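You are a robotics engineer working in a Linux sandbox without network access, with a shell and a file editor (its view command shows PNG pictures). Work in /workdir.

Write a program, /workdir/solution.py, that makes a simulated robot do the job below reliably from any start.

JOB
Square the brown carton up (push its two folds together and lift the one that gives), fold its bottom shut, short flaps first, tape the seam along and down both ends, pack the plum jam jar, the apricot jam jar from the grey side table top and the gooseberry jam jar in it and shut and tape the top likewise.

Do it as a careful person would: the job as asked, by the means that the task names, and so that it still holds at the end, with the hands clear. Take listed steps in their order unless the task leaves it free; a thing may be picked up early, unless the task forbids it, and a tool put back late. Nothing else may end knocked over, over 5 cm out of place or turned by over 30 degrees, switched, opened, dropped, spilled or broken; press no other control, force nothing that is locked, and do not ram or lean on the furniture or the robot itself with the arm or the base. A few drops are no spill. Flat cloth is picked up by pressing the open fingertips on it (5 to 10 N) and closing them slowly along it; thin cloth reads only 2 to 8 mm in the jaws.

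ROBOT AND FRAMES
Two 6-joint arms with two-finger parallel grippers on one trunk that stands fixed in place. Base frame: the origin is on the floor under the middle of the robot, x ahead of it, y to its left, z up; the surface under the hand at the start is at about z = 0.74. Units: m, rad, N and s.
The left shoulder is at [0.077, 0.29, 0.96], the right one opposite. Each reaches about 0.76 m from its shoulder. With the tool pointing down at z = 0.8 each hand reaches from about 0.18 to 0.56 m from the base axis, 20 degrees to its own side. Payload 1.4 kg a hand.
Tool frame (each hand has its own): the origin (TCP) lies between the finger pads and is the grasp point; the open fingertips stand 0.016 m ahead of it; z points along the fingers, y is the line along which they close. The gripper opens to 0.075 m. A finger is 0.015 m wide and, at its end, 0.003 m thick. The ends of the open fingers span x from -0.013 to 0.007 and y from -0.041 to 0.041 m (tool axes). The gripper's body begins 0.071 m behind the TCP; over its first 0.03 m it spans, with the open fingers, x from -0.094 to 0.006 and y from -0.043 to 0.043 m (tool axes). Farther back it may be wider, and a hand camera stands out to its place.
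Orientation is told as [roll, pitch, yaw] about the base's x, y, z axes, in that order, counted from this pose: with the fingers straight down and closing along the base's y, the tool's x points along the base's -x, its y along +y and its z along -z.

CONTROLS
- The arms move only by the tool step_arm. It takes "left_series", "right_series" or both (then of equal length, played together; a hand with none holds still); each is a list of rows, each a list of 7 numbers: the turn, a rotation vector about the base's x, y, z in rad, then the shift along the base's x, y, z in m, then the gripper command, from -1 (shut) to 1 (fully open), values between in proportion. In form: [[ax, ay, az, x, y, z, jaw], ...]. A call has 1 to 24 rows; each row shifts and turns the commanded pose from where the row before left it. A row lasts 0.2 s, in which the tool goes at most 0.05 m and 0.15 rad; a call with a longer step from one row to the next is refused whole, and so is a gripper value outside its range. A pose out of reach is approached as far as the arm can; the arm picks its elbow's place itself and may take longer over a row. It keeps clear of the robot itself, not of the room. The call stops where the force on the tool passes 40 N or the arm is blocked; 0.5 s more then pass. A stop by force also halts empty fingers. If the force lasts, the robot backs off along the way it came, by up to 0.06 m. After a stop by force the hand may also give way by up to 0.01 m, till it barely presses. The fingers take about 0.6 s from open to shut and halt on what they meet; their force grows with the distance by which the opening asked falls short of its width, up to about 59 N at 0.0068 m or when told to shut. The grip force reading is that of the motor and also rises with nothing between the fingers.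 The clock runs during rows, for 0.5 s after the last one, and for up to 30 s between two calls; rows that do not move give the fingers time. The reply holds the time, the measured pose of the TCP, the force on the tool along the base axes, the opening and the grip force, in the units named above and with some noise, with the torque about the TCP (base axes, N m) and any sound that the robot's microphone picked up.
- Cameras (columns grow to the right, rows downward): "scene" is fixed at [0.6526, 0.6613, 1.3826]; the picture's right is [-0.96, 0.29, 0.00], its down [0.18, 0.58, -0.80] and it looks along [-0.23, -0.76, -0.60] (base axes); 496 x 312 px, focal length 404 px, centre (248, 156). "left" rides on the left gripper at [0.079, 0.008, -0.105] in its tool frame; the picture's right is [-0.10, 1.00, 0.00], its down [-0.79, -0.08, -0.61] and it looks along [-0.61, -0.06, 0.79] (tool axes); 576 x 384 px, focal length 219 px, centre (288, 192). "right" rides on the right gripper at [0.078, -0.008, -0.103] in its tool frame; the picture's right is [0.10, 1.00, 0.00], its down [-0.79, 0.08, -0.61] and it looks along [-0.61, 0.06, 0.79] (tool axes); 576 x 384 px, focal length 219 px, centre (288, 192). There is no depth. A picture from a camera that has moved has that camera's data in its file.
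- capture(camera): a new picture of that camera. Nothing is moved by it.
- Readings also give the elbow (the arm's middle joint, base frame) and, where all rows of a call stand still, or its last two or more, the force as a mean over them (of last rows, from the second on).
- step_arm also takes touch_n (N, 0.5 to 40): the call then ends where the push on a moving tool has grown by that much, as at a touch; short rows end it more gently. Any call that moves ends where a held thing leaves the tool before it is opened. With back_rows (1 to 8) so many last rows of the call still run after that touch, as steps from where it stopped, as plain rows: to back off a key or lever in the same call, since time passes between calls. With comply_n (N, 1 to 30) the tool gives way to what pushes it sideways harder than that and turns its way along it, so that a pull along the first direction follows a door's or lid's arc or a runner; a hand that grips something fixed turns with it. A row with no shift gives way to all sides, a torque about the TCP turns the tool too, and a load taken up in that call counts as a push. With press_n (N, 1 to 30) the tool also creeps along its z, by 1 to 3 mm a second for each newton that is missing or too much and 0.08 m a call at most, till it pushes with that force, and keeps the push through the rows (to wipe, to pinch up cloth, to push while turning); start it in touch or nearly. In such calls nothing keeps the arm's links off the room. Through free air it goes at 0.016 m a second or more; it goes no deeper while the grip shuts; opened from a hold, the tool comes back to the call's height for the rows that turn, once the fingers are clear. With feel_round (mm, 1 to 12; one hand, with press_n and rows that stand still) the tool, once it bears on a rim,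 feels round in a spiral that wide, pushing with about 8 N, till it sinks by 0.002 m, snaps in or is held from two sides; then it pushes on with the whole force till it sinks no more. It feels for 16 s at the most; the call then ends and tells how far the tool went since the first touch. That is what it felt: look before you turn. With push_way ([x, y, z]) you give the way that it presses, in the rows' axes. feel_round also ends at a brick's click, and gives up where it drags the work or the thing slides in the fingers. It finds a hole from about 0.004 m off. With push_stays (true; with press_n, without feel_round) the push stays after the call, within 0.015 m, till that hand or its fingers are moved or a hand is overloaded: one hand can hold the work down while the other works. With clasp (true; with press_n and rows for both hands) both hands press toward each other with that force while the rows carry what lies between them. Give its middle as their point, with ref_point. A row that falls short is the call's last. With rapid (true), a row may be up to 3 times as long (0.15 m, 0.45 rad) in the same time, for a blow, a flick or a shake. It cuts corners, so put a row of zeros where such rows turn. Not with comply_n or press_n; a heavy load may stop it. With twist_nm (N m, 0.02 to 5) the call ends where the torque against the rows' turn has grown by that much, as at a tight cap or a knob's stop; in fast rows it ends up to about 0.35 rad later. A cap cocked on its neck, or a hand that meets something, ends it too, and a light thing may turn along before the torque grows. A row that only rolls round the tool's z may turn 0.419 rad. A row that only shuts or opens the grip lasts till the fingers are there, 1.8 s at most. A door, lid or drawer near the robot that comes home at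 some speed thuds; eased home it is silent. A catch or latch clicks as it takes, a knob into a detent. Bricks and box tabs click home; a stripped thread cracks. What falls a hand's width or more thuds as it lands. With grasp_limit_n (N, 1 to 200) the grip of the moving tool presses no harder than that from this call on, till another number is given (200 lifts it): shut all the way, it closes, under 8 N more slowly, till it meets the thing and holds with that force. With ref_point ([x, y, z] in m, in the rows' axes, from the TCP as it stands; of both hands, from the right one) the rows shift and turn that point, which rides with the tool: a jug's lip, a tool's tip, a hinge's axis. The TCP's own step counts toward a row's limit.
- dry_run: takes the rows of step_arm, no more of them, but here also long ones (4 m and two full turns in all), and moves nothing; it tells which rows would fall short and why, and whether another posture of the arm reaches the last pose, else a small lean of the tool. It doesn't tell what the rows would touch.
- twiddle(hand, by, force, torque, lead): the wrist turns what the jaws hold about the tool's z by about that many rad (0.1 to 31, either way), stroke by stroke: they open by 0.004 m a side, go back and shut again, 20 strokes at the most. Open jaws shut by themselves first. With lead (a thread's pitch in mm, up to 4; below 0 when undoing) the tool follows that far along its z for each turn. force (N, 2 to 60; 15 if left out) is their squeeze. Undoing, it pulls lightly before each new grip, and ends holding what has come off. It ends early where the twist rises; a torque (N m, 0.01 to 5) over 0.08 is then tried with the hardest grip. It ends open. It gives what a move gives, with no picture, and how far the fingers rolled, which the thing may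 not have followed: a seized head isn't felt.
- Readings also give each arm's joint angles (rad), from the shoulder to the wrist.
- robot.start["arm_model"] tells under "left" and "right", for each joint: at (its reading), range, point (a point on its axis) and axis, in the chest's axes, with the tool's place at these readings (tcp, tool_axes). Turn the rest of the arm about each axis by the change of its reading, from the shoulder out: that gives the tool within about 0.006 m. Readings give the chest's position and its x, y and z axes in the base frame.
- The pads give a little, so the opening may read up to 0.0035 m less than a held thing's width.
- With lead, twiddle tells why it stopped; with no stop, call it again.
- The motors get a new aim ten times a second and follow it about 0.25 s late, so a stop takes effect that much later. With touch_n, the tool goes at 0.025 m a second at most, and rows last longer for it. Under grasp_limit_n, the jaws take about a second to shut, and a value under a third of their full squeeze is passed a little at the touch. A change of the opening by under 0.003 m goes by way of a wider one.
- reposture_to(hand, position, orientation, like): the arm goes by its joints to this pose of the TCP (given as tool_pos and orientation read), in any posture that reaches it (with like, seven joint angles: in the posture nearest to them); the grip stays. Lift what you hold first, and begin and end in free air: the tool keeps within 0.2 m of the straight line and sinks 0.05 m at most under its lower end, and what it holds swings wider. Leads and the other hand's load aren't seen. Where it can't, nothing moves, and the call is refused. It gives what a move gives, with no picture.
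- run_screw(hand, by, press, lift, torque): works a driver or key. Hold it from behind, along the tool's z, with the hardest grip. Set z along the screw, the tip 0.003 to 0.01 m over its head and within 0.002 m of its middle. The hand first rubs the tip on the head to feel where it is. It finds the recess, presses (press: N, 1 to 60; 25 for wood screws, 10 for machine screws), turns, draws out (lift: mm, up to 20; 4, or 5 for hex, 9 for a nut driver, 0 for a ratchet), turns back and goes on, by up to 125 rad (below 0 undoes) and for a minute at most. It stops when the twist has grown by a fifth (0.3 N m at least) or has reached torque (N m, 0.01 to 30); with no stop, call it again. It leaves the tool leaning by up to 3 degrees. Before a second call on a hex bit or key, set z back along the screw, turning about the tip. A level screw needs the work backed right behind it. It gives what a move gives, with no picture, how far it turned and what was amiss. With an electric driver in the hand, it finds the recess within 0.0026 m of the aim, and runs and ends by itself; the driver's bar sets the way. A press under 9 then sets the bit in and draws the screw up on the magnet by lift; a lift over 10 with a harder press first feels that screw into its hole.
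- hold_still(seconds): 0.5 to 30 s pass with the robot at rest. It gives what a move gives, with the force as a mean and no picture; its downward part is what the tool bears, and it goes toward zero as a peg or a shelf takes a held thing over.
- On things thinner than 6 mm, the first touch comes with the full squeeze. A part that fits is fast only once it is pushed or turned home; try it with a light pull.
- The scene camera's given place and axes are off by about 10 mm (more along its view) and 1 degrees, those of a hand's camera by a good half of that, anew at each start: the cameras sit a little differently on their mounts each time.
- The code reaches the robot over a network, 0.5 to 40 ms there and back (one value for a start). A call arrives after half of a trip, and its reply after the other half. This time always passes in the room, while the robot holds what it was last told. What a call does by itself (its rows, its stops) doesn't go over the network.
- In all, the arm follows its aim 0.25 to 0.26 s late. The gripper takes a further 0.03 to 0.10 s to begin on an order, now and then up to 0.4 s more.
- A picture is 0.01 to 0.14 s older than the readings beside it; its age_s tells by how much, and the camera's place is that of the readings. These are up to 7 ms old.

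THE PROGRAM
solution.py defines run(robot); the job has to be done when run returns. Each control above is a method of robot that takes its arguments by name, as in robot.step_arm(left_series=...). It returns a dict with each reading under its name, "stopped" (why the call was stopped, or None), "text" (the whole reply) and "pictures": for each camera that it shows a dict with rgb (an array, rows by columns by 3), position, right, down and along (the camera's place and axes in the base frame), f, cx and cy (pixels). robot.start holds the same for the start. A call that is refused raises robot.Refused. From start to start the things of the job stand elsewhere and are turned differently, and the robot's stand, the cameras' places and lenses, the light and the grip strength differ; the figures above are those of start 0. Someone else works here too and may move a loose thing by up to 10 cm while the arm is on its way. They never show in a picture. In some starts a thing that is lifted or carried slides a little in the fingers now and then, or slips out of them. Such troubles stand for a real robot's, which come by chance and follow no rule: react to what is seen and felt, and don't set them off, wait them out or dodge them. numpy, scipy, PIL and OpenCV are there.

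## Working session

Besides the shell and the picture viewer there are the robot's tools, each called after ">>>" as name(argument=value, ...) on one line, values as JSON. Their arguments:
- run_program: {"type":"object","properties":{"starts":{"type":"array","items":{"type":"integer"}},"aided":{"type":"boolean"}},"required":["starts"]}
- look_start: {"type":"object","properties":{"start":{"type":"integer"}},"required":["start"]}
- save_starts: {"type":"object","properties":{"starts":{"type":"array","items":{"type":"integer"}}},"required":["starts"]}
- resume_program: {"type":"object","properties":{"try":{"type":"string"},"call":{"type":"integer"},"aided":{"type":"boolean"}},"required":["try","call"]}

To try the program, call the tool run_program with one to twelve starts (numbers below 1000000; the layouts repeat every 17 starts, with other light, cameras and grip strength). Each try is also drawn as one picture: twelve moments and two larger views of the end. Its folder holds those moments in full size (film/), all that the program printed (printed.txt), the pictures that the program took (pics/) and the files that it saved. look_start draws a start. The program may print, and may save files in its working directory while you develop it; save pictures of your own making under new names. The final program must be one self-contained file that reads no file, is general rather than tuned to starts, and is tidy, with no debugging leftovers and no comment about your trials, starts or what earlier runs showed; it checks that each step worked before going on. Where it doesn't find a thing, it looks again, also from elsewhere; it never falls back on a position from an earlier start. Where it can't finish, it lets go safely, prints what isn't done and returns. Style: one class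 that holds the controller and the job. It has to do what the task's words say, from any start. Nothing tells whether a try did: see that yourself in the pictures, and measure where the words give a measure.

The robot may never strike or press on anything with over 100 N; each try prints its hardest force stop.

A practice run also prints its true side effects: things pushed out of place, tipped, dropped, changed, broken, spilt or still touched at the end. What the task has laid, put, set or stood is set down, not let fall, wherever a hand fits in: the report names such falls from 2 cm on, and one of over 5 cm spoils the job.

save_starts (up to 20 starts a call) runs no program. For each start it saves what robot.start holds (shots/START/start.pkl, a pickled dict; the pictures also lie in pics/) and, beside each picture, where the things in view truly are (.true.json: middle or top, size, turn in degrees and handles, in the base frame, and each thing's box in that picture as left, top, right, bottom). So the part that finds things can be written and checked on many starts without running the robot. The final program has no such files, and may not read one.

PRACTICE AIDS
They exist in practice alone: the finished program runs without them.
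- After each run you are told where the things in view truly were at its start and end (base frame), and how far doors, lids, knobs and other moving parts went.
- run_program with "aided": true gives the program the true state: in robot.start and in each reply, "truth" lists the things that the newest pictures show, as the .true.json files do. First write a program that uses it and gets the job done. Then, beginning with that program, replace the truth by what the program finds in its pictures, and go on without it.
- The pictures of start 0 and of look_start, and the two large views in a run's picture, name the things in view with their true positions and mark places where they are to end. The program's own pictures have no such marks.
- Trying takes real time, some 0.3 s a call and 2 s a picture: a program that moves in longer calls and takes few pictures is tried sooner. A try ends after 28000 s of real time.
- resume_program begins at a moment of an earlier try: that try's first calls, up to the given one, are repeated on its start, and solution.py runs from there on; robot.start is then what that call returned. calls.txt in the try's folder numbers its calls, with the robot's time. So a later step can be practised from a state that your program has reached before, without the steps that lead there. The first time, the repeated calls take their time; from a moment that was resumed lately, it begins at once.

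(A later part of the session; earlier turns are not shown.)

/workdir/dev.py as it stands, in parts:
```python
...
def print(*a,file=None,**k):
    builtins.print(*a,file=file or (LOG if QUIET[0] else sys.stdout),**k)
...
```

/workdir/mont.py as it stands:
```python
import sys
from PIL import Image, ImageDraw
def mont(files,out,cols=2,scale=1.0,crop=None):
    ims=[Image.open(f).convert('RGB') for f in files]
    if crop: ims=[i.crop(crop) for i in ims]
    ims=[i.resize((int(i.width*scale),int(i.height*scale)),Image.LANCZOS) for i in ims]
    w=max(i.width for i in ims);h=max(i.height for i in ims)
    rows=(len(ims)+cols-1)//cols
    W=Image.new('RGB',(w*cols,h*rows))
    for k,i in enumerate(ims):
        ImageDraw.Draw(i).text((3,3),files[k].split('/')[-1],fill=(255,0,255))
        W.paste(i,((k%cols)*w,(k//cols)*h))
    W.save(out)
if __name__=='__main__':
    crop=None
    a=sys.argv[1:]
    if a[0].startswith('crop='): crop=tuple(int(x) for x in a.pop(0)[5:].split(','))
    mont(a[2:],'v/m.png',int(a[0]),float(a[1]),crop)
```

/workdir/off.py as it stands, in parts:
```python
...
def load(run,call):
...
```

```bash
cd /workdir; cat src/ca_sight.py; cat t28.py; cat off.py
```

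```text
    # ------------------------------------------------------------ finding things

    def spot_flat(self, views):
        """Search the table for the flat carton, a tan sheet with something else all round. Tells whether it showed."""
        x, y, angle = grid(np.arange(0.1, 0.75, 0.02), np.arange(-0.55, 0.55, 0.02), np.arange(0, 2.8, 0.14))
        middles, axes = np.column_stack([x, y, TABLE + 0 * x]), turn(angle[:, None] * UP) * (1, -1, 1)
        sheet = np.transpose(grid(np.linspace(-0.155, 0.155, 6), np.linspace(-0.103, 0.103, 4), [0.01]))
        beside = np.vstack([np.transpose(grid(np.linspace(-0.15, 0.15, 4), (-0.135, 0.135), [0.0])),
                            np.transpose(grid((-0.187, 0.187), np.linspace(-0.1, 0.1, 3), [0.0]))])
        inner, outer = (sum(votes(v, 'card', middles[:, None] + marks @ np.swapaxes(axes, 1, 2)) for v in views) for marks in (sheet, beside))
        i = np.argmax(inner - 0.7 * outer)
        self.origin, self.axes, self.opening = middles[i] + 0.07 * axes[i, :, 0], axes[i], FLAT; print('spot flat %.2f %.2f'%(inner[i],outer[i]))
        return inner[i] > 0.4 and outer[i] < 0 and self.fit_carton(views) > 0.85

    def spot_leaflet(self, views):
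        """Search behind the flat carton for the leaflet, by its drawings. Tells whether it showed."""
        def match(feet, angles):
            axes = np.swapaxes(turn(angles[..., None] * UP), -1, -2)
            return sum(votes(v, 'card', feet[..., None, :] + DRAWINGS @ axes)
                       - 0.7 * votes(v, 'card', feet[..., None, :] + PAPER @ axes) for v in views)

        along, behind, angle = grid(np.arange(-0.35, 0.25, 0.015), np.arange(0.08, 0.36, 0.015), np.arange(-0.6, 0.61, 0.08))
        feet, angle = self.origin + np.column_stack([along, behind, 0 * along]) @ self.axes.T, angle + bearing(-self.axes[:, 0])
        i = match(feet, angle).argmax()
        score, x = climb(lambda x: match(feet[i] + np.r_[x[:2], 0], angle[i] + x[2]), vec(0.01, 0.01, 0.05), self.random, 0.1)
        self.note_leaflet(feet[i] + np.r_[x[:2], 0], turn((angle[i] + x[2]) * UP)); print('spot leaflet %.2f'%score)
        return score > 0.7

    def spot_edge(self, views):
        """Find the table's near edge: the line before the leaflet at which the pale top ends in most views."""
        foot, axes = self.leaflet
        depth, slope = grid(np.arange(0.26, 0.46, 0.002), np.arange(-0.1, 0.101, 0.01))
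        x, score = np.linspace(-0.45, 0.3, 50), 0
        lines = foot + x[:, None] * axes[:, 0] + (slope[:, None] * x - depth[:, None])[..., None] * axes[:, 1]
        for view in views:
            pixels = np.array([project(view, lines + side * axes[:, 1]) for side in (0.003, -0.003)])
            grey, strength = sample(view['grey'], pixels) + 1, sample(view['strength'], pixels)
            plain = in_sight(view, pixels).all(0) & (grey[0] > 80) & (grey[1] > 55) & (strength[0] < 0.16)
            score += (plain * np.minimum(np.abs(np.log(grey[0] / grey[1])) + strength[1] - strength[0], 0.2)).mean(1)
        i = score.argmax(); print('edge %.3f %.2f %.2f'%(depth[i],slope[i],score[i]))
        self.note_edge(foot - depth[i] * axes[:, 1], turn(slope[i] * UP) @ axes)

    def spot_gun(self, views):
        """Search the table for the tape gun, by its red hub and handle. Tells whether it showed."""
        x, y = grid(np.arange(-0.1, 0.8, 0.008), np.arange(-0.8, 0.8, 0.008))
        hubs = np.column_stack([x, y, GUN_LEVEL + 0.025 + 0 * x])
        hubs = hubs[np.abs(((hubs - self.leaflet[0]) @ self.leaflet[1])[:, 1] + 0.12) < 0.27]
        red = sum(votes(v, 'red', hubs[:, None] + disc(0, 0.024, 8)) for v in views)
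        orange = sum(votes(v, 'apricot', hubs[:, None] + disc(0, 0.046, 8)) for v in views)
        hub = hubs[np.minimum(red, 2 * orange).argmax()]
        axes = turn(np.arange(0, 2 * np.pi, 0.08)[:, None] * UP)
        middles = hub - axes @ ROLL - 0.025 * UP
        handles = middles[:, None] + np.linspace((-0.14, -0.018, 0.012), (-0.035, -0.018, 0.012), 8) @ np.swapaxes(axes, 1, 2)
        i = sum(np.maximum(votes(v, 'red', handles), 0) for v in views).argmax()

        def placed(x):
            A = turn(x[2] * UP) @ axes[i]
            return hub + np.r_[x[:2], -0.025] - A @ ROLL, A

        def parts(x):
            middle, A = placed(x)
            return [middle + part @ A.T for part in RED_PARTS]

        x = climb(lambda x: covered(views, 'red', parts(x)), vec(0.006, 0.006, 0.06), self.random)[1]
        sure = [agreement(views, 'red', [part]) for part in parts(x)]; self.sure=sure
        if sure[0] > 0.75:
            self.note_gun(*placed(x))
        return min(sure) > 0.75

    def spot_jar(self, name, views):
        """Search the table for a standing jar: a yellow lid over jam of its colour. Tells whether it showed."""
        x, y = grid(*[np.arange(-0.8, 0.8, 0.007)] * 2)
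        feet = self.leaflet[0] + np.column_stack([x, y, 0 * x])[np.abs(y + 0.12) < 0.27] @ self.leaflet[1].T
        for other in set(self.jars) - {name}:
            feet = feet[np.linalg.norm(feet - self.jars[other], axis=1) > 0.035]
        lid = sum(votes(v, 'lid', feet[:, None] + disc((JAR_HEIGHT - 0.002) * UP, 0.017, 8)) for v in views)
        feet, lid = feet[lid > 0.4], lid[lid > 0.4]
        jam = np.array([agreement(views, name, [np.vstack([disc(foot + z * UP, JAR_RADIUS, 8) for z in (0, 0.05)])]) for foot in feet])
        jam = np.minimum(jam, 0.3) + 0.12 * (np.linalg.norm(feet - self.jars.get(name, 0), axis=1) < 0.025)
        if max(jam, default=0) < 0.1:
            return False
        foot = feet[np.argmax(lid * jam)]; self.sure=(lid[np.argmax(lid*jam)],max(jam))
        shape = np.vstack([disc(z * UP, LID_RADIUS, 24) for z in (JAR_HEIGHT - 0.012, JAR_HEIGHT)])
        glancing = [v for v in views if unit(v['place'] - foot - JAR_HEIGHT * UP)[2] < 0.35]

        def score(by):
            return covered(views, 'lid', [foot + by + shape]) - covered(glancing, 'lid', [foot + by + shape[24:]]) - 2e6 * by[2] ** 2

        by = climb(score, vec(0.006, 0.006, 0.003), self.random)[1]
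        if agreement(views, 'lid', [foot + by + shape]) < (0.6 if glancing else 0.8):
            return False
        self.note_jar(name, foot + by)
        return True

    def fit_carton(self, views):
        """Fit the carton's place, its squareness and, if it stands, its upper flaps to views. Returns how well they agree."""
        middle, axes, opening, flaps = self.middle(), self.axes, self.opening, dict(self.flaps)
        free = [(wall, 'top' if axes[2, 1] > 0 else 'bottom') for wall in WALLS] if abs(axes[2, 1]) > 0.7 else []

        def pieces(x):
            self.opening = opening + x[3] if min(opening, opening + x[3]) > 0.12 else FLAT
            self.flaps.update({name: min(flaps.get(name, 0.0) + change, np.pi / 2) for name, change in zip(free, x[4:])})
            self.axes, self.origin = turn(x[2] * UP) @ axes, np.zeros(3)
            corners = self.corners()
            self.origin = np.r_[(middle - self.middle())[:2] + x[:2], TABLE - corners[:, 2].min()]
            return (self.origin + corners).reshape(-1, 8, 3)

        def score(x):
            return covered(views, 'card', pieces(x)) - 250 * np.abs(x[4:]).sum() - (6000 if self.square else 0) * x[3] ** 2

        x, steps = np.zeros(4 + len(free)), vec(0.012, 0.012, 0.08, 0.08, *[0.2] * len(free))
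        x[:4] = climb(lambda pose: score(np.r_[pose, x[4:]]), steps[:4], self.random, 0.15)[1]
        for k, name in enumerate(free, 4):
            x = max([x] + [np.r_[x[:k], a - flaps.get(name, 0.0), x[k + 1:]] for a in np.arange(-0.35, 1.6, 0.12)], key=score)
        x = x + climb(lambda more: score(x + more), 0.4 * steps, self.random, 0.06)[1]
        return agreement(views, 'card', pieces(x))

    def spot_carton(self, views):
        """Find the carton near where it should be, else lying in any way within a hand's length. Tells whether it showed."""
        origin, axes, opening, flaps, middle = self.origin, self.axes, self.opening, dict(self.flaps), self.middle()
        sure = self.fit_carton(views); print('     fit %.3f'%sure)
        if sure > 0.92:
            return True
        ways = [(s * axis, opening) for axis in axes.T for s in (1, -1)] if self.square else [(UP, a) for a in (FLAT, 0.4, 0.9, 1.5)]
        x, y, angle = grid(*[np.arange(-0.12, 0.121, 0.03)] * 2, np.arange(-1.5, 1.6, 0.3) if self.square else (-0.5, -0.25, 0, 0.25, 0.5))
        shifts, turns, fits = np.column_stack([x, y, 0 * x]) + middle, turn(angle[:, None] * UP), []
        for up, self.opening in ways:
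            self.flaps, self.origin = dict(flaps), np.zeros(3)
            self.axes = turn(np.arccos(np.clip(up[2], -1, 1)) * unit(np.cross(up + 1e-6 * axes[:, 0], UP))) @ axes
            corners = self.corners() - self.middle()
            shifts[:, 2] = TABLE - corners[:, 2].min()
            hull = corners[ConvexHull(corners).vertices]
            i = np.argmax([covered(views, 'card', [shift + hull @ M.T]) for shift, M in zip(shifts, turns)])
            self.origin, self.axes = shifts[i] - turns[i] @ self.middle(), turns[i] @ self.axes
            sure = self.fit_carton(views)
            fits.append((covered(views, 'card', self.corners().reshape(-1, 8, 3)) * (sure > 0.92), self.origin, self.axes, self.opening, self.flaps)); print('     class',f(up),'%.2f %.3f %d'%(self.opening,sure,fits[-1][0]))
        score, *state = max(fits, key=lambda fit: fit[0])
        self.origin, self.axes, self.opening, self.flaps = state if score > 0 else (origin, axes, opening, flaps)
        return score > 0

    def seek(self, what, spot, marks, hands):
        """Look for a thing where it should be; failing that, from other places and with the scene camera."""
        views = []
        for hand in hands * (6 // len(hands)):
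            if len(views) == 4:
                spot([self.look('scene')])
            wider = 0.06 * disc(0, 1, 4)[:, None] * (len(views) >= 2)
            views.append(self.look_at(hand, np.vstack(marks() + wider), views[-3:]))
            if len(views) >= len(hands) and spot(views[-2:]):
                return
        raise Unfinished(f'{what} is not to be seen')

    def refind_carton(self, hands=HANDS):
        self.seek('the carton', self.spot_carton, lambda: self.corners()[::5], hands)

    def refind_gun(self):
        self.seek('the tape gun', self.spot_gun, lambda: self.gun[0] + GUN_BALLS[:, :3] @ self.gun[1].T, ('right',))

    def refind_jar(self, name, hand):
        """Look for a jar, first from where the hand is. Returns how far it is from where it was."""
        was = self.jars.get(name, self.leaflet[0] + self.leaflet[1] @ vec(-0.35, -0.18, 0))
        if not self.spot_jar(name, [self.look(hand)]):
            self.seek(f'the {name} jar', lambda views: self.spot_jar(name, views),
                      lambda: disc(self.jars.get(name, was) + 0.03 * UP, 0.08, 6), (hand, OTHER[hand]))
        return np.linalg.norm((self.jars[name] - was)[:2])

    def confirm(self, what, hand, colour, pieces, strays):
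        """Make sure, just before the touch, that a thing has not been moved."""
        view = self.look(hand)
        values = evidence(view, colour)[outline(view, pieces) > 0]; print('     confirm',what,hand,len(values),'%.2f'%(np.sum(values<-0.5)/(np.sum(np.abs(values)>0.5)+200)))
        if np.sum(values < -0.5) > strays * (np.sum(np.abs(values) > 0.5) + 200):
            raise Slipped(f'{what} is not where it was')

    def confirm_carton(self, hand):
        self.confirm('the carton', hand, 'card', self.corners().reshape(-1, 8, 3), 0.2)

    def confirm_gun(self, hand):
        self.confirm('the tape gun', hand, 'red', [self.gun[0] + part @ self.gun[1].T for part in RED_PARTS], 0.4)

    def find_things(self):
        """Find the carton and the leaflet roughly, calibrate the arms on the carton, then find all things well."""
        self.origin, self.obstacles = None, {'unseen': lambda P: P[..., 2] - TABLE - 0.18}
        views = [coloured(self.raw_view(self.robot.start, 'scene'))] if self.reply is self.robot.start else [self.look('scene')]
        for hand, side in product(HANDS * 2, (-0.2, 0.2)):
            if any(self.spot_flat([v]) for v in views[::-1]) and any(self.spot_leaflet([v]) for v in views[::-1]):
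                break
            self.origin = None
            self.park(OTHER[hand])
            views += [self.look_at(hand, disc(vec(0.45, side, TABLE), 0.2, 8), views), self.look('scene')]
        else:
            self.origin = None
            raise Unfinished('the carton and its leaflet are not to be seen')
        self.obstacles['unseen'] = lambda P: np.minimum(P[..., 2] - TABLE - 0.065, self.obstacles['leaflet'](P) - 0.02)
        self.park('left')
        close = []
        for hand in ('right', 'left'):
            close += self.survey(hand, 8)
            self.park(hand)
        agreeing = np.reshape(self.calibrate(close), (2, -1)); print('calib',f(agreeing[0]),f(agreeing[1]))
        if np.sort(agreeing)[:, 2].min() < 40:
            raise Unfinished('the views of the flat carton do not agree')
        close = [self.placed(view, self.errors[view['name']]) for view in close]
        self.spot_leaflet(close)
        self.spot_edge(close)
        views = [views[0], self.look('scene')]
        if not any(self.spot_gun(some) for some in (close, views)) and self.gun is None:
            self.note_gun(self.leaflet[0] + self.leaflet[1] @ vec(0.33, -0.15, GUN_LEVEL - TABLE), self.leaflet[1])
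        for name in JARS:
            if not any(self.spot_jar(name, some) for some in (close, views)):
                self.refind_jar(name, 'left')
        self.refind_gun()
        del self.obstacles['unseen']
from data import *
import warnings; warnings.simplefilter('ignore')
def setup(run):
    R=[pickle.load(open(fn,'rb')) for fn in sorted(glob.glob('runs/%s/view_*.pkl'%run))[:22]]
    V=[d for d in R if 'survey' in d['stack']][:16]; last=R[-1]; s=dev_of(last); s.flaps={}
    views=[coloured(s.placed(d['view'],s.errors[d['view']['name']])) for d in V]
    s.origin,s.axes=V[0]['state']['origin'],V[0]['state']['axes']; CartonPacker.spot_leaflet(s,views); s.spot_edge(views); return s,views
RUNS=['073_start%d'%n for n in (0,2,3,5,6,10,11,14)]+['072_start4']
if __name__=='__main__':
  ims=[]
  for run in RUNS:
    s,views=setup(run)
    foot,A=s.edge; x,y=np.meshgrid(np.arange(-0.9,-0.2,0.002),np.arange(0.1,-0.4,-0.002)); L=[]
    for v in views:
        px=project(v,foot+np.dstack([x,y,0*x+0.16])@A.T).astype(np.float32); im=cv2.remap(v['rgb'],px[...,0],px[...,1],1).astype(float); im[~in_sight(v,px)|(im.mean(2)<60)|(v['place'][2]<0.93)]=np.nan; L.append(im)
    n=np.isfinite(np.array(L)[:,:,225,0]).sum(0); P(run,n[[60,100,150]],[round(v['place'][2],2) for v in views])
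    im=np.nan_to_num(np.nanmedian(L,0)).astype(np.uint8); T=lambda x,y:(int((x+0.9)/0.002),int((0.1-y)/0.002))
    cv2.polylines(im,[np.int32([T(-0.4,-0.4),T(-0.4,0.01),T(-0.9,0.01)])],False,(0,0,255),1)
    cv2.putText(im,run[9:],(5,20),0,0.7,(255,0,255),2); ims.append(im)
  cv2.imwrite('v/m.png',np.vstack([np.hstack(ims[i:i+3]) for i in range(0,9,3)])[...,::-1])
from dev import *
import dev
class Mock:
    """Ideal kinematic robot."""
    class Refused(Exception): pass
    def __init__(s,start):
        s.start=start; s.r={k:v for k,v in start.items() if k not in ('truth',)}; s.r.update(text='',stopped=None); s.log=[]
        s.P={h:(np.array(start[h+'_tool_pos'],float),Rotation.from_euler('xyz',start[h+'_orientation']).as_matrix()@np.diag([-1.,1,-1])) for h in HANDS}
    def step_arm(s,**k):
        s.r=dict(s.r)
        for h in HANDS:
            rows=k.get(h+'_series',[])
            for row in rows:
                p,R=s.P[h]; s.P[h]=(p+row[3:6],turn(np.array(row[:3]))@R); s.r[h+'_width']=(row[6]+1)*0.0375
            if rows: n=len(rows)
            s.r[h+'_tool_pos']=s.P[h][0]; s.r[h+'_orientation']=Rotation.from_matrix(s.P[h][1]@np.diag([-1.,1,-1])).as_euler('xyz')
        s.r['t']+=0.2*n+0.5; s.r['text']='heard: rip'
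        return s.r
    def hold_still(s,seconds): s.r['t']+=seconds; return s.r
def load(run,call):
    fn=glob.glob('/workdir/runs/%s*/ck_%d_*.pkl'%(run,call))[0]
    d,n,T,rp=pickle.load(open(fn,'rb'))
    s=Dev.__new__(Dev); s.jars={}; s.heard=set(); s.lens={h:dict(name=h,f=219.,centre=vec(288,192)) for h in HANDS}; s.__dict__.update(d); st={'t':float(fn.split('_')[-1][:-4]),'text':''}
    for h in HANDS:
        p,R=s.sent[h]; st[h+'_tool_pos']=p; st[h+'_orientation']=Rotation.from_matrix(R@np.diag([-1.,1,-1])).as_euler('xyz'); st[h+'_width']=(s.jaw[h]+1)*0.0375
    s.robot=Spy(Mock(st)); s.robot.T=T; s.robot.n=n; s.reply=st; s.obstacles={}; s.rebuild()
    stub(s)
    return s
def stub(s):
    s.command=lambda h,q,push:chain(h,q)[:2]; s.spot_gun=s.spot_carton=s.spot_jar=lambda *a:True; s.confirm=lambda *a:None
    W={'take_jar':0.05,'take_gun':0.022,'carry_carton':0.003,'carton':0.003,'gun':0.022}
    s.width=lambda h:W.get(s.held[h]['name'],0.05) if s.held[h] else W.get(sys._getframe(1).f_code.co_name,0.0) if s.jaw[h]==-1 else s.reply[h+'_width']
    s.look=lambda h:{'name':h,'place':s.pose(h)[0]+s.pose(h)[1]@s.mount[h][0] if h in HANDS else np.zeros(3)}; globals()['votes']=dev.votes=lambda *a:np.zeros(1)
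    s.spy=lambda *a:None; s.truth_carton=lambda:None; s.state=lambda:None; s.show=lambda *a,**k:None; s.ck=lambda n:None; s.settle=lambda *a,**k:None; s.gunstate=lambda:None; s.peek=lambda *a:None; Taper.rep=lambda *a:None
def truth(n):
    T={}
    for c in ('left','right','scene'):
        for t in json.load(open(f'/workdir/shots/{n}/pics/000_{c}.true.json'))['things']: T[t['name'].replace('brown carton ','')]=t
    if n==2: T['carton leaflet']={'centre':[0.683,0.099,0.873],'yaw':-85}
    return T
EDGE=[.394,.385,.316,.382,.36,.368,.324,.39,.385,.39,.39,.342,.345,.41,.384,.40,.315]
def layout(n):
    st=pickle.load(open(f'/workdir/shots/{n}/start.pkl','rb')); st.pop('truth',None)
    s=Dev(Mock(st)); s.robot.T=truth(n); s.robot.seen=list(s.robot.T); s.truth_obstacles(); s.robot.seen=[]; s.note_edge(s.leaflet[0]-EDGE[n]*s.leaflet[1][:,1],turn(UP*np.radians(-89 if n==2 else -135))); s.origin,s.axes=s.truth_flat(); stub(s); return s
def teleport(s):
    def travel(hand,p,R,jaw=None,ignore=()):
        q=s.posture(hand,p,R)
        if joint_margin(q)<0: raise Unfinished('travel goal out of reach '+sys._getframe(1).f_code.co_name)
        s.play({hand:[q]},None if jaw is None else {hand:jaw})
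    s.travel=travel
    def send(goals):
        r=dict(s.reply)
        for h in HANDS:
            s.sent[h]=p,R=goals[h][-1]; r[h+'_tool_pos']=p; r[h+'_orientation']=Rotation.from_matrix(R@np.diag([-1.,1,-1])).as_euler('xyz'); r[h+'_width']=(s.jaw[h]+1)*0.0375
        s.reply=r
    s.send=send; s.command=lambda h,q,push:chain(h,q)[:2]; s.robot.hold_still=lambda **k:None
def stand(s,spot,yaw,end='bottom'):
    y=UP*(1 if end=='top' else -1); x=heading(yaw); s.axes=np.column_stack([x,y,-np.cross(x,y)]); s.opening=np.radians(88); s.origin=np.zeros(3); s.origin=vec(*spot[:2],TABLE+DEEP/2+(0.002 if end=='top' else FLAP))-s.middle()
    s.flaps={(w,'bottom'):np.pi/2 for w in WALLS} if end=='top' else {}
```

```bash
cd /workdir; cat src/c_motion.py
```

```text
class Unfinished(Exception):
    """A step of the job could not be done."""


class Slipped(Unfinished):
    """A thing is not where the hand had it or went for it."""


class CartonPacker:
    """Squares, tapes, packs and shuts the carton with two soft arms, their cameras and a tape gun."""

    def __init__(self, robot):
        self.robot = robot
        self.reply = robot.start
        self.random = np.random.default_rng(0)
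        self.errors = {h: ERROR_MEAN.copy() for h in HANDS}
        self.sent = {h: self.read_pose(h) for h in HANDS}
        self.aim = {h: self.joints(h) for h in HANDS}
        self.jaw = {h: 1.0 for h in HANDS}
        self.slack = {h: np.zeros(6) for h in HANDS}
        self.trim = {h: np.zeros(6) for h in HANDS}
        self.push = {h: np.zeros(3) for h in HANDS}
        self.held = {h: None for h in HANDS}
        self.mount, self.lens, self.heard = {}, {}, set()
        for h in HANDS:
            (p, R), view = self.read_pose(h), self.raw_view(robot.start, h)
            self.mount[h] = R.T @ (view['place'] - p), R.T @ view['axes']
            self.lens[h] = {key: view[key] for key in ('name', 'f', 'centre')}
        self.obstacles, self.gun, self.jars, self.strip, self.station = {}, None, {}, None, None
        self.origin, self.axes, self.opening, self.flaps, self.square = None, None, FLAT, {}, False

    # ------------------------------------------------------------ readings

    def read_pose(self, hand):
        R = Rotation.from_euler('xyz', self.reply[hand + '_orientation']).as_matrix() @ np.diag([-1.0, 1, -1])
        return np.array(self.reply[hand + '_tool_pos'], float), R

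    def joints(self, hand):
        return solve_arm(hand, *self.read_pose(hand))

    def pose(self, hand):
        return true_pose(hand, self.joints(hand), self.errors[hand])

    def aimed(self, hand):
        return true_pose(hand, self.aim[hand], self.errors[hand])

    def posture(self, hand, p, R):
        return readings_for(hand, p, R, self.errors[hand])

    def width(self, hand):
        return self.reply[hand + '_width']

    def working_point(self, hand):
        return (self.held[hand] or {}).get('point', TIP)

    def load_torque(self, hand, q):
        held = self.held[hand]
        return joint_torque(hand, q, held['weight'] * UP, held['middle']) if held else np.zeros(6)

    def lag(self, hand, point=None):
        """How far a point of the hand is from its aim."""
        (p, R), (goal, G), point = self.pose(hand), self.aimed(hand), self.working_point(hand) if point is None else point
        return goal + G @ point - p - R @ point

    def exerted(self, hand, point=None):
        """The force that the hand exerts at a point, from how far its joints give."""
        q, point = self.joints(hand), self.working_point(hand) if point is None else point
        give = solve_arm(hand, *self.sent[hand]) - q - self.slack[hand] * FRICTION - self.load_torque(hand, q) / STIFFNESS
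        levers = np.array([joint_torque(hand, q, axis, point) for axis in np.eye(3)]).T
        noise = STIFFNESS * FRICTION
        return np.linalg.lstsq(levers / noise[:, None], give * STIFFNESS / noise, rcond=None)[0]

    # ------------------------------------------------------------ moving

    def command(self, hand, q, push):
        """The pose to ask for so that the soft joints come to q, given friction, load and push."""
        torque = joint_torque(hand, q, push, self.working_point(hand)) + self.load_torque(hand, q)
        q, give = q + self.slack[hand] * FRICTION + self.trim[hand], torque / STIFFNESS
        p, R = chain(hand, np.array([q, q + give]))[:2]
        q = q + give / max(1, np.linalg.norm(p[1] - p[0]) / 0.092, np.linalg.norm(rotvec(R[1] @ R[0].T)) / 0.3)
        return chain(hand, np.clip(q, LIMITS[:, 0] + 0.002, LIMITS[:, 1] - 0.002))[:2]

    def play(self, tracks, jaws=None, pushes=None):
        """Take the hands through postures, one a row, while their pushes change evenly to the given ones."""
        start, goals, count = dict(self.push), {h: [] for h in HANDS}, max(map(len, tracks.values()))
        self.jaw.update(jaws or {})
        self.push.update(pushes or {})
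        for h in HANDS:
            for i, q in enumerate(tracks.get(h, [self.aim[h]] * count)):
                step, self.aim[h] = q - self.aim[h], q
                self.slack[h] = np.clip(self.slack[h] + step / 0.002, -1, 1)
                self.trim[h] = self.trim[h] * np.exp(-np.abs(step) / 0.15)
                goals[h].append(self.command(h, q, start[h] + (self.push[h] - start[h]) * (i + 1) / count))
        try:
            self.send(goals)
        except Unfinished:
            for h in tracks:
                self.aim[h], self.slack[h], self.trim[h], self.push[h] = self.joints(h), np.zeros(6), np.zeros(6), np.zeros(3)
            raise

    def send(self, goals):
        """Ask for the poses in turn. A flap that slips from between open fingers stops a call, but not the move."""
        while goals['left']:
            rows, steps = {h: [] for h in HANDS}, 0
            while len(rows['left']) < 24 and steps < len(goals['left']):
                legs = {h: (rotvec(goals[h][steps][1] @ self.sent[h][1].T), goals[h][steps][0] - self.sent[h][0]) for h in HANDS}
                parts = int(max(max(np.linalg.norm(a) / 0.148, np.linalg.norm(d) / 0.049) for a, d in legs.values())) + 1
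                for h, (a, d) in legs.items():
                    rows[h].append([float(x) for x in (*a / parts, *d / parts, self.jaw[h])])
                    self.sent[h] = self.sent[h][0] + d / parts, turn(a / parts) @ self.sent[h][1]
                steps += parts == 1
            self.reply = self.robot.step_arm(left_series=rows['left'], right_series=rows['right'])
            self.heard.update(re.findall(r'\w+', ' '.join(re.findall(r'heard: (.*)', self.reply['text']))))
            why = self.reply['stopped'] or ('out of reach' if 'out of reach' in self.reply['text'] else None)
            if why:
                self.sent = {h: self.read_pose(h) for h in HANDS}
                slipped = re.search(r'row (\d+) \((\w+) hand\): the held thing left', why)
                if not slipped:
                    raise Unfinished(f'a move was cut short: {why}')
                if self.held[slipped[2]]:
                    raise Slipped(f'the {self.let_go(slipped[2])} slipped out of the fingers')
                steps = min(steps, int(slipped[1])) - 1
            goals = {h: poses[max(steps, 0):] for h, poses in goals.items()}

    def go(self, step=0.02, swing=0.1, jaws=None, pushes=None, rest=0, **paths):
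        """Move one hand or both along straight pieces through their lists of poses (p, R)."""
        tracks = {h: [] for h in paths}
        now = {h: self.aimed(h) for h in paths}
        for poses in zip(*paths.values()):
            legs = {h: (p - now[h][0], rotvec(R @ now[h][1].T)) for h, (p, R) in zip(paths, poses)}
            count = int(max(max(np.linalg.norm(d) / step, np.linalg.norm(a) / swing) for d, a in legs.values())) + 1
            share = np.arange(1, count + 1)[:, None] / count
            for (h, (d, a)), pose in zip(legs.items(), poses):
                tracks[h] += list(self.posture(h, now[h][0] + share * d, turn(share * a) @ now[h][1]))
                now[h] = pose
        for h, track in tracks.items():
            if joint_margin(np.array(track)).min() < -0.05:
                raise Unfinished(f'the {h} arm does not reach that far')
            track += track[-1:] * rest
        self.play(tracks, jaws, pushes)

    def shift(self, hand, by, **options):
        p, R = self.aimed(hand)
        self.go(**{hand: [(p + by, R)]}, **options)

    def stay(self, rows=1, jaws=None, pushes=None):
        hands = list({**(jaws or {}), **(pushes or {})}) or HANDS
        self.play({h: [self.aim[h]] * rows for h in hands}, jaws, pushes)

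    def settle(self, *hands, within=0.001, tries=4):
        """Work off what the joints' friction leaves of the way."""
        for _ in range(tries):
            late = [h for h in hands if np.linalg.norm(self.pose(h)[0] - self.aimed(h)[0]) > within]
            if not late:
                return
            for h in late:
                miss = self.aim[h] - self.joints(h)
                way = np.where(np.abs(miss) > 0.001, np.sign(miss), 0)
                onward = way * self.slack[h] > 0.9
                self.trim[h] = np.clip(self.trim[h] + np.where(onward, miss, 0.3 * miss), -0.05, 0.05)
                self.slack[h] = np.where(way == 0, self.slack[h], way)
            self.play({h: [self.aim[h]] for h in late})

    def take_up(self, hand, name, weight, middle, point, balls):
        """Count a gripped thing as part of the hand; its middle, working point and balls are given in tool axes."""
        self.held[hand] = {'name': name, 'weight': weight, 'middle': middle, 'point': point, 'balls': np.reshape(balls, (-1, 4)),
                           'rest': self.aimed(hand), 'obstacle': self.obstacles.pop(name, None)}

    def let_go(self, hand):
        """Count a held thing as back where it was taken. Returns its name."""
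        held, self.held[hand] = self.held[hand], None
        if held['obstacle']:
            self.obstacles[held['name']] = held['obstacle']
        return held['name']

    def release(self, hand, width):
        self.let_go(hand)
        self.stay(2, jaws={hand: -1.0})
        self.stay(4, jaws={hand: jaw_for(width)})

    def put_back(self, hand):
        p, R = self.held[hand]['rest']
        self.travel(hand, p + 0.05 * UP, R)
        self.go(**{hand: [(p + 0.001 * UP, R)]}, step=0.006)
        self.release(hand, min(self.width(hand) + 0.032, 0.075))
        self.shift(hand, 0.06 * UP)

    def withdraw(self, hand):
        """Stop pushing, let go of what is pinched and draw the hand out of the thick of things."""
        self.aim[hand], self.trim[hand] = self.joints(hand), np.zeros(6)
        pinching = self.jaw[hand] == -1 and self.width(hand) > 0.001 and not self.held[hand]
        self.stay(4, jaws={hand: jaw_for(min(self.width(hand) + 0.03, 0.075))} if pinching else None, pushes={hand: np.zeros(3)})
        p, R = self.aimed(hand)
        ways = np.array([back * -R[:, 2] + up * UP for back, up in product((0, 0.02, 0.04), (0.005, 0.025, 0.045))])
        q = self.posture(hand, p + ways[:, None] * vec(0.5, 1)[:, None], np.broadcast_to(R, (len(ways), 2, 3, 3)))
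        score = np.minimum(self.room(hand, q), 0.03).sum(1) + 0.1 * np.linalg.norm(ways, axis=1) - (joint_margin(q).min(1) < 0)
        if score.max() > -0.5:
            self.shift(hand, ways[score.argmax()], step=0.008)

    # ------------------------------------------------------------ keeping clear

    def balls(self, hand, q, width=None):
        """Centres and radii of balls round the forearm, the hand and what it holds."""
        width = self.width(hand) if width is None else width
        p, R = true_pose(hand, q, self.errors[hand])
        points = chain(hand, q + self.errors[hand][:6])[2]
        shape = hand_balls(hand, width)
        shape = np.vstack([[(-0.003, s * (width / 2 + 0.002), 0.007, 0.009) for s in (-1, 1)], shape])
        if self.held[hand]:
            shape = np.vstack([shape, self.held[hand]['balls']])
        elbow, knuckle, wrist = (points[..., i, None, :] for i in (2, 3, 4))
        arm = [elbow + np.linspace(0, 1, 6)[:, None] * (knuckle - elbow), (knuckle + wrist) / 2]
        centres = np.concatenate([p[..., None, :] + shape[:, :3] @ np.swapaxes(R, -1, -2)] + arm, -2)
        return centres, np.r_[shape[:, 3], [0.04] * 6, 0.045]

    def carton_distance(self, P, flaps=None):
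        Q, panels = (P - self.origin) @ self.axes, carton_panels(self.opening, {**self.flaps, **(flaps or {})})
        return np.minimum.reduce([box_distance((Q - origin) @ axes, low, high) for origin, axes, low, high in panels.values()])

    def robot_distance(self, P, hand):
        """Distance from the trunk and from one arm."""
        centres, sizes = self.balls(hand, self.aim[hand])
        square = np.sum(P * P, -1)[..., None] - 2 * P @ centres.T + np.sum(centres ** 2, -1)
        return np.minimum(trunk_distance(P) + 0.01, (np.sqrt(np.maximum(square, 0)) - sizes).min(-1) - 0.01)

    def gaps(self, hand, q, width=None, ignore=(), other=None, tips=True, flaps=None):
        """The free room round the arm at each posture, by obstacle. The other arm and the flaps may be given as they will be."""
        P, radii = self.balls(hand, q, width)
        if not tips:
            P, radii = P[..., 2:, :], radii[2:]
        room = {'table': P[..., 2] - TABLE, 'trunk': trunk_distance(P)}
        room.update({name: distance(P) for name, distance in self.obstacles.items() if name not in ignore})
        if self.origin is not None and 'carton' not in ignore:
            room['carton'] = self.carton_distance(P, flaps)
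        if 'arm' not in ignore:
            centres, sizes = self.balls(OTHER[hand], self.aim[OTHER[hand]] if other is None else other)
            square = np.sum(P * P, -1)[..., None] - 2 * P @ np.swapaxes(centres, -1, -2) + np.sum(centres ** 2, -1)[..., None, :]
            sizes = sizes + 0.025 * (sizes > 0.039)
            room['arm'] = (np.sqrt(np.maximum(square, 0)) - sizes).min(-1) - 0.008 - 0.025 * (radii > 0.039)
        return {name: (distance - radii).min(-1) for name, distance in room.items()}

    def room(self, hand, q, **options):
        return np.minimum.reduce(list(self.gaps(hand, q, **options).values()))

    def route(self, hand, goal, width, ignore=()):
        """Postures that lead to the goal through free air, or None. Two trees of ways grow till they meet."""
        start = self.aim[hand]
        ends = self.gaps(hand, np.array([start, goal]), width, ignore)

        def advance(a, b, wanted):
            q = np.linspace(a, b, int(np.abs(b - a).max() / 0.04) + 2)
            near = [np.abs(q - end).max(1) * 2 * wanted - 0.002 for end in (start, goal)]
            free = np.all([gap >= np.minimum(wanted, np.minimum(ends[name][0] + near[0], ends[name][1] + near[1]))
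                           for name, gap in self.gaps(hand, q, width, ignore).items()], 0)
            return b if free.all() else q[max(free.argmin() - 2, 0)]

        def grow(tree, target, wanted):
            way = min(tree, key=lambda way: np.abs(way[-1] - target).max())
            reached = advance(way[-1], target, wanted)
            if np.abs(reached - way[-1]).max() > 0.05:
                tree.append(way + [reached])
            return way + [reached]

        def shorten(way, wanted):
            way = way[:1] + [q for a, b in zip(way, way[1:]) for q in np.linspace(a, b, int(np.abs(b - a).max() / 0.2) + 2)[1:]]
            stops = [0]
            while stops[-1] < len(way) - 1:
                stops.append(next(k for k in range(len(way) - 1, stops[-1], -1)
                                  if k == stops[-1] + 1 or advance(way[stops[-1]], way[k], wanted) is way[k]))
            return [way[k] for k in stops]

        trees, target = [[[start]], [[goal]]], start
        for attempt in range(3000):
            side, wanted, spread = attempt % 2, 0.025 if attempt < 200 else 0.012 if attempt < 1000 else 0.006, self.random.uniform(0.1, 0.7)
            if attempt:
                base = trees[side][self.random.integers(len(trees[side]))][-1]
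                target = base + self.random.uniform(0, 0.5) * ((goal, start)[side] - base)
                p = true_pose(hand, target, self.errors[hand])[0] + spread * (self.random.normal(size=3) * 0.12 + 0.2 * UP)
                target = self.posture(hand, p, true_pose(hand, target + 0.4 * spread * self.random.normal(size=6), self.errors[hand])[1])
                if joint_margin(target) < 0.03 or p[2] > 1.1:
                    continue
            out = grow(trees[side], target, wanted)
            back = grow(trees[1 - side], out[-1], wanted)
            if back[-1] is out[-1]:
                way = (out + back[-2::-1])[::1 - 2 * side]
                for _ in range(4 if attempt else 0):
                    way = shorten(way, wanted)[::-1]
                return way[1:]
        return None

    def travel(self, hand, p, R, jaw=None, ignore=()):
        """Bring a hand to a pose through free air."""
        jaw = self.jaw[hand] if jaw is None else jaw
        if jaw < self.jaw[hand] - 0.6:
            self.stay(2, jaws={hand: jaw})
        width = self.width(hand) if self.held[hand] else max(self.width(hand), (jaw + 1) * 0.0375)
        stops = self.route(hand, self.posture(hand, p, R), width, ignore)
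        if stops is None:
            raise Unfinished(f'the {hand} arm finds no free way')
        track, pace = [], 0.07 if self.held[hand] else 0.1
        for a, b in zip([self.aim[hand]] + stops, stops):
            track += list(np.linspace(a, b, int(np.abs(b - a).max() / pace) + 2)[1:])
        if len(track) > 2:
            track[-1:] = [0.35 * track[-2] + 0.65 * track[-1], 0.1 * track[-2] + 0.9 * track[-1], track[-1]]
        self.play({hand: track}, {hand: jaw})

    def best(self, hand, p, R, cost, width=0.0, enough=0.02, **options):
        """Of candidates (rows), each a series of poses (columns), the one with most reach and room at least cost:
        its score and its number, which is None if there is none."""
        q = self.posture(hand, p, np.broadcast_to(R, p.shape + (3,)))
        margin = joint_margin(q).min(1)
        score = 2 * np.minimum(margin, 0.3) - cost
        order = [i for i in np.argsort(-score) if margin[i] > 0.03]
        best = (-np.inf, None)
        for first in range(0, len(order), 100):
            batch = np.array(order[first:first + 100])
            if score[batch[0]] + 1 < best[0]:
                break
            room = self.room(hand, q[batch], width=width, **options).min(1)
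            total = np.where(room > -0.003, score[batch] + np.where(room > 0, np.minimum(room / enough, 1), 500 * room - 1), -np.inf)
            best = max(best, (total.max(), batch[total.argmax()]), key=lambda b: b[0])
        return best

    def choose(self, what, *candidates, **options):
        i = self.best(*candidates, **options)[1]
        if i is None:
            raise Unfinished(f'{what} is out of reach')
        return i

    def park(self, hand):
        self.travel(hand, vec(0.27, -0.42 * SIDE[hand], 0.99), frame(-UP, x=-X))

    # ------------------------------------------------------------ looking

    @staticmethod
    def raw_view(reply, name):
        picture = reply['pictures'][name]
        left, _, right = np.linalg.svd(np.column_stack([picture[k] for k in ('right', 'down', 'along')]))
        return {'name': name, 'rgb': np.asarray(picture['rgb']), 'place': np.array(picture['position'], float),
                'axes': left @ right, 'f': picture['f'], 'centre': vec(picture['cx'], picture['cy'])}

    def placed(self, view, errors):
        """The view with its camera where it truly is, given its arm's errors."""
        p, R = true_pose(view['name'], view['q'], errors)
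        place, axes = self.mount[view['name']]
        return {**view, 'place': p + R @ (place + errors[6:9]), 'axes': R @ turn(errors[9:12]) @ axes,
                'f': view['lens'] * (1 + errors[22])}

    def look(self, name):
        if name in HANDS:
            self.play({name: [self.aim[name]]})
        view = coloured(self.raw_view(self.robot.capture(camera=name), name))
        if name not in HANDS:
            return view
        place, axes = self.mount[name]
        R = view['axes'] @ axes.T
        view.update(q=solve_arm(name, view['place'] - R @ place, R), width=self.width(name), lens=view['f'])
        return self.placed(view, self.errors[name])

    def viewpoints(self, hand, target, distances, count=3000, steep=0.5):
        """Tool poses, in reach and in free air, from which the hand's camera has the target in its clear half."""
        draw = self.random.uniform
        R = leaning(draw(-np.pi, np.pi, count), 1.4 * np.sqrt(draw(0, 1, count)), draw(-np.pi, np.pi, count))
        sight = spin(R, unit(np.stack([draw(-0.35, -0.15, count), draw(-0.3, 0.3, count), np.ones(count)], 1)))
        p = target - sight * draw(*distances, count)[:, None] - R @ self.mount[hand][0]
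        q = self.posture(hand, p, R)
        good = np.nonzero((joint_margin(q) > 0.12) & (sight[:, 2] < -steep))[0][:count // 12]
        good = good[self.room(hand, q[good], width=0.075) > 0.03]
        return p[good], R[good], q[good]

    def flat_edges(self, view, origin, axes, reach):
        """Marks of the flat carton that show in a view: their numbers, where they show and their normals."""
        points, outward, slot = flat_marks()
        pixels, normals = edge_normals(view, origin + points @ axes.T, np.cross(UP, outward) @ axes.T, outward @ axes.T)
        found, drop = steepest_drop(view['warm'], pixels, normals, reach)
        inside, outside = sample(view['warm'], found - 2 * normals), sample(view['grey'], found + 3.5 * normals)
        good = in_sight(view, pixels) & (drop > 0.12 * inside) & (inside > 35) & np.where(slot, reach < 4, outside > 70)
        return np.nonzero(good)[0], (found - 0.55 * normals)[good], normals[good]

    def calibrate(self, views, reaches=(24, 12, 6, 3, 2)):
        """Fit both arms' errors and the flat carton's place to views of the carton and of the fingertips."""
        points = flat_marks()[0]
        tips = {h: fingertip_pixels([v for v in views if v['name'] == h]) for h in HANDS}
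        apexes = np.array([(0.006, -0.0391, 0.016), (0.006, 0.0391, 0.016)])
        mean, spread = np.r_[ERROR_MEAN, ERROR_MEAN, 0, 0, 0], np.r_[ERROR_SPREAD, ERROR_SPREAD, 0.03, 0.03, 0.1]

        def unpack(z):
            x = mean + z * spread
            return {'left': x[:23], 'right': x[23:46]}, self.origin + np.r_[x[46:48], 0], turn(x[48] * UP) @ self.axes

        def misses(z, marks):
            errors, origin, axes = unpack(z)
            return [np.sum((project(self.placed(v, errors[v['name']]), origin + points[i] @ axes.T) - at) * n, 1)
                    for v, (i, at, n) in zip(views, marks)]

        def residuals(z, marks, scale):
            errors, parts = unpack(z)[0], [z, 0.35 * softened(np.concatenate(misses(z, marks)), scale)]
            for h in HANDS:
                view = self.placed(next(v for v in views if v['name'] == h), errors[h])
                p, R = true_pose(h, view['q'], errors[h])
                if tips[h] is not None:
                    parts.append((project(view, p + apexes @ R.T) - tips[h]).ravel() / 0.3)
            return np.concatenate(parts)

        z = np.zeros(len(mean))
        for reach in reaches:
            errors, origin, axes = unpack(z)
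            marks = [self.flat_edges(self.placed(v, errors[v['name']]), origin, axes, reach) for v in views]
            z = least_squares(residuals, z, args=(marks, max(0.5, reach / 6)), max_nfev=6).x
        agreeing = [np.sum(np.abs(m) < 1) for m in misses(z, marks)]
        self.errors, self.origin, self.axes = unpack(z)
        return agreeing

    def survey(self, hand, count):
        """Views of the flat carton from postures as unlike as can be."""
        p, R, q = self.viewpoints(hand, self.origin - 0.07 * self.axes[:, 0], (0.22, 0.36), count=6000)
        taken = [self.aim[hand]]
        for _ in range(count):
            taken.append(q[np.linalg.norm((q[:, None] - taken) * (2, 2, 2, 1.5, 1.5, 0.7), axis=2).min(1).argmax()])
        views = []
        for goal in sorted(taken[1:], key=lambda g: g[5]):
            self.travel(hand, *true_pose(hand, goal, self.errors[hand]), jaw=1.0)
            views.append(self.look(hand))
        return views

    def look_at(self, hand, points, earlier=(), facing=None):
        """A view of some points from a handy place that shows most of them, and not as the earlier views do."""
        target = points.mean(0)
        size = np.linalg.norm(points - target, axis=1).max()
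        p, R, q = self.viewpoints(hand, target, (0.19 + 0.5 * size, 0.27 + size), count=6000)
        if not len(q):
            return self.look(hand)
        place = p + R @ self.mount[hand][0]
        view = {**self.lens[hand], 'place': place[:, None], 'axes': R @ self.mount[hand][1], 'width': self.width(hand)}
        lines = place[:, None] + np.linspace(0.1, 0.9, 7)[:, None, None, None] * (points - place[:, None])
        seen = in_sight(view, project(view, points)) & (self.robot_distance(lines, OTHER[hand]) > 0).all(0)
        score = seen.mean(1) - 0.08 * np.linalg.norm(q - self.aim[hand], axis=1)
        for other in earlier:
            score -= np.maximum(unit(place - target) @ unit(other['place'] - target) - 0.6, 0)
        if facing is not None:
            score += 3 * np.minimum(unit(place - target) @ facing, 0.5)
        self.travel(hand, p[score.argmax()], R[score.argmax()])
        return self.look(hand)

    def drag(self, what, point, by, angle, force, width, pinch=False):
        """Slide a thing under two fingertips. If they pinch a knob on it, they can also turn it."""
        R = leaning(*grid(np.arange(-np.pi, np.pi, 0.15), [0.0] if pinch else (0.0, 0.25, 0.5), [0.0]))
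        share = vec(0, 0, 0.5, 1, 1)[:, None]
        turns = turn(share * angle * UP) @ R[:, None]
        p = point + share * by + vec(0.035, 0, 0, 0, 0.035)[:, None] * UP - turns @ TIP
        plans = {h: self.best(h, p, turns, 3 * (1 + R[:, 2, 2]), width, tips=False, ignore=[what, 'arm']) for h in HANDS}
        hand = max(plans, key=lambda h: plans[h][0])
        if plans[hand][1] is None:
            raise Unfinished(f'the {what} is out of reach')
        path = list(zip(p[plans[hand][1]], turns[plans[hand][1]])); print('drag',what,hand,f(by,3),'%.2f'%angle,'score %.2f'%plans[hand][0])
        self.park(OTHER[hand])
        self.travel(hand, *path[0], jaw=jaw_for(width))
        (self.confirm_gun if pinch else self.confirm_carton)(hand)
        self.go(**{hand: path[1:2]}, step=0.006)
        self.stay(2, pushes={hand: -force * UP}); self.show(hand)
        self.stay(6 if pinch else 2, jaws={hand: -1.0} if pinch else None, pushes={hand: force * (0.4 * unit(by) - UP)}); self.show(hand)
        self.go(**{hand: path[2:4]}, step=0.006, swing=0.04, rest=1); self.show(hand)
        self.stay(4 if pinch else 2, jaws={hand: jaw_for(width)}, pushes={hand: np.zeros(3)})
        self.go(**{hand: path[4:]}, step=0.012)
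```

```bash
cd /workdir; python3 mont.py 2 1.4 shots/5/pics/000_scene.png shots/6/pics/000_scene.png shots/11/pics/000_scene.png shots/16/pics/000_scene.png; python3 - <<'E'
import json
for n in (5,6,11,16):
    print(n,[ (t['name'],t.get('centre') or t.get('top')) for t in json.load(open(f'/workdir/shots/{n}/pics/000_scene.true.json'))['things']])
E
```

```text
5 [('brown carton', [0.315, -0.321, 0.742]), ('plum jam jar', [0.542, -0.253, 0.771]), ('brown carton inside', [0.284, -0.292, 0.813]), ('apricot jam jar', [0.47, -0.18, 0.771]), ('gooseberry jam jar', [0.606, -0.074, 0.771]), ('brown carton left wall', [0.335, -0.299, 0.748]), ('brown carton left top flap', [0.393, -0.354, 0.748]), ('brown carton front top flap', [0.376, -0.379, 0.742]), ('brown carton back wall', [0.219, -0.423, 0.751]), ('brown carton left bottom flap', [0.277, -0.245, 0.748]), ('brown carton front bottom flap', [0.254, -0.264, 0.742]), ('brown carton back top flap', [0.28, -0.481, 0.751]), ('brown carton back bottom flap', [0.158, -0.366, 0.751]), ('carton leaflet', [0.508, -0.559, 0.873]), ('red tape gun', [0.11, -0.567, 0.769])]
6 [('brown carton', [0.257, -0.168, 0.742]), ('plum jam jar', [0.366, -0.002, 0.771]), ('brown carton inside', [0.226, -0.139, 0.813]), ('apricot jam jar', [0.605, -0.09, 0.771]), ('gooseberry jam jar', [0.486, -0.129, 0.771]), ('brown carton left bottom flap', [0.219, -0.091, 0.748]), ('brown carton back top flap', [0.223, -0.327, 0.751]), ('brown carton front top flap', [0.319, -0.225, 0.742]), ('brown carton left top flap', [0.336, -0.2, 0.748]), ('brown carton front bottom flap', [0.196, -0.111, 0.742]), ('brown carton left wall', [0.278, -0.146, 0.748]), ('brown carton back wall', [0.162, -0.27, 0.751]), ('carton leaflet', [0.445, -0.421, 0.873]), ('brown carton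 back bottom flap', [0.101, -0.213, 0.751]), ('red tape gun', [0.116, -0.524, 0.769]), ('light switch rocker', [0.519, -0.589, 1.193])]
11 [('plum jam jar', [0.58, 0.004, 0.771]), ('brown carton inside', [0.428, -0.1, 0.813]), ('apricot jam jar', [0.694, 0.144, 0.771]), ('gooseberry jam jar', [0.541, 0.09, 0.771]), ('brown carton back bottom flap', [0.282, -0.114, 0.751]), ('brown carton back wall', [0.313, -0.192, 0.751]), ('brown carton right bottom flap', [0.256, -0.128, 0.744]), ('brown carton front bottom flap', [0.412, -0.062, 0.742]), ('brown carton back top flap', [0.344, -0.269, 0.751]), ('brown carton left bottom flap', [0.441, -0.054, 0.748]), ('brown carton left wall', [0.471, -0.128, 0.748]), ('brown carton front top flap', [0.474, -0.217, 0.742]), ('brown carton left top flap', [0.501, -0.202, 0.748]), ('red tape gun', [0.257, -0.435, 0.769]), ('carton leaflet', [0.67, -0.292, 0.873])]
16 [('brown carton', [0.416, -0.263, 0.742]), ('plum jam jar', [0.561, -0.167, 0.771]), ('brown carton inside', [0.39, -0.231, 0.813]), ('apricot jam jar', [0.782, -0.21, 0.771]), ('gooseberry jam jar', [0.557, -0.038, 0.771]), ('brown carton back top flap', [0.359, -0.416, 0.751]), ('brown carton back wall', [0.307, -0.351, 0.751]), ('brown carton back bottom flap', [0.254, -0.285, 0.751]), ('brown carton front top flap', [0.468, -0.329, 0.742]), ('brown carton right bottom flap', [0.233, -0.307, 0.744]), ('brown carton left top flap', [0.489, -0.307, 0.748]), ('brown carton left wall', [0.44, -0.245, 0.748]), ('carton leaflet', [0.563, -0.512, 0.873]), ('brown carton front bottom flap', [0.364, -0.198, 0.742]), ('brown carton left bottom flap', [0.39, -0.182, 0.748]), ('red tape gun', [0.32, -0.722, 0.769])]
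```

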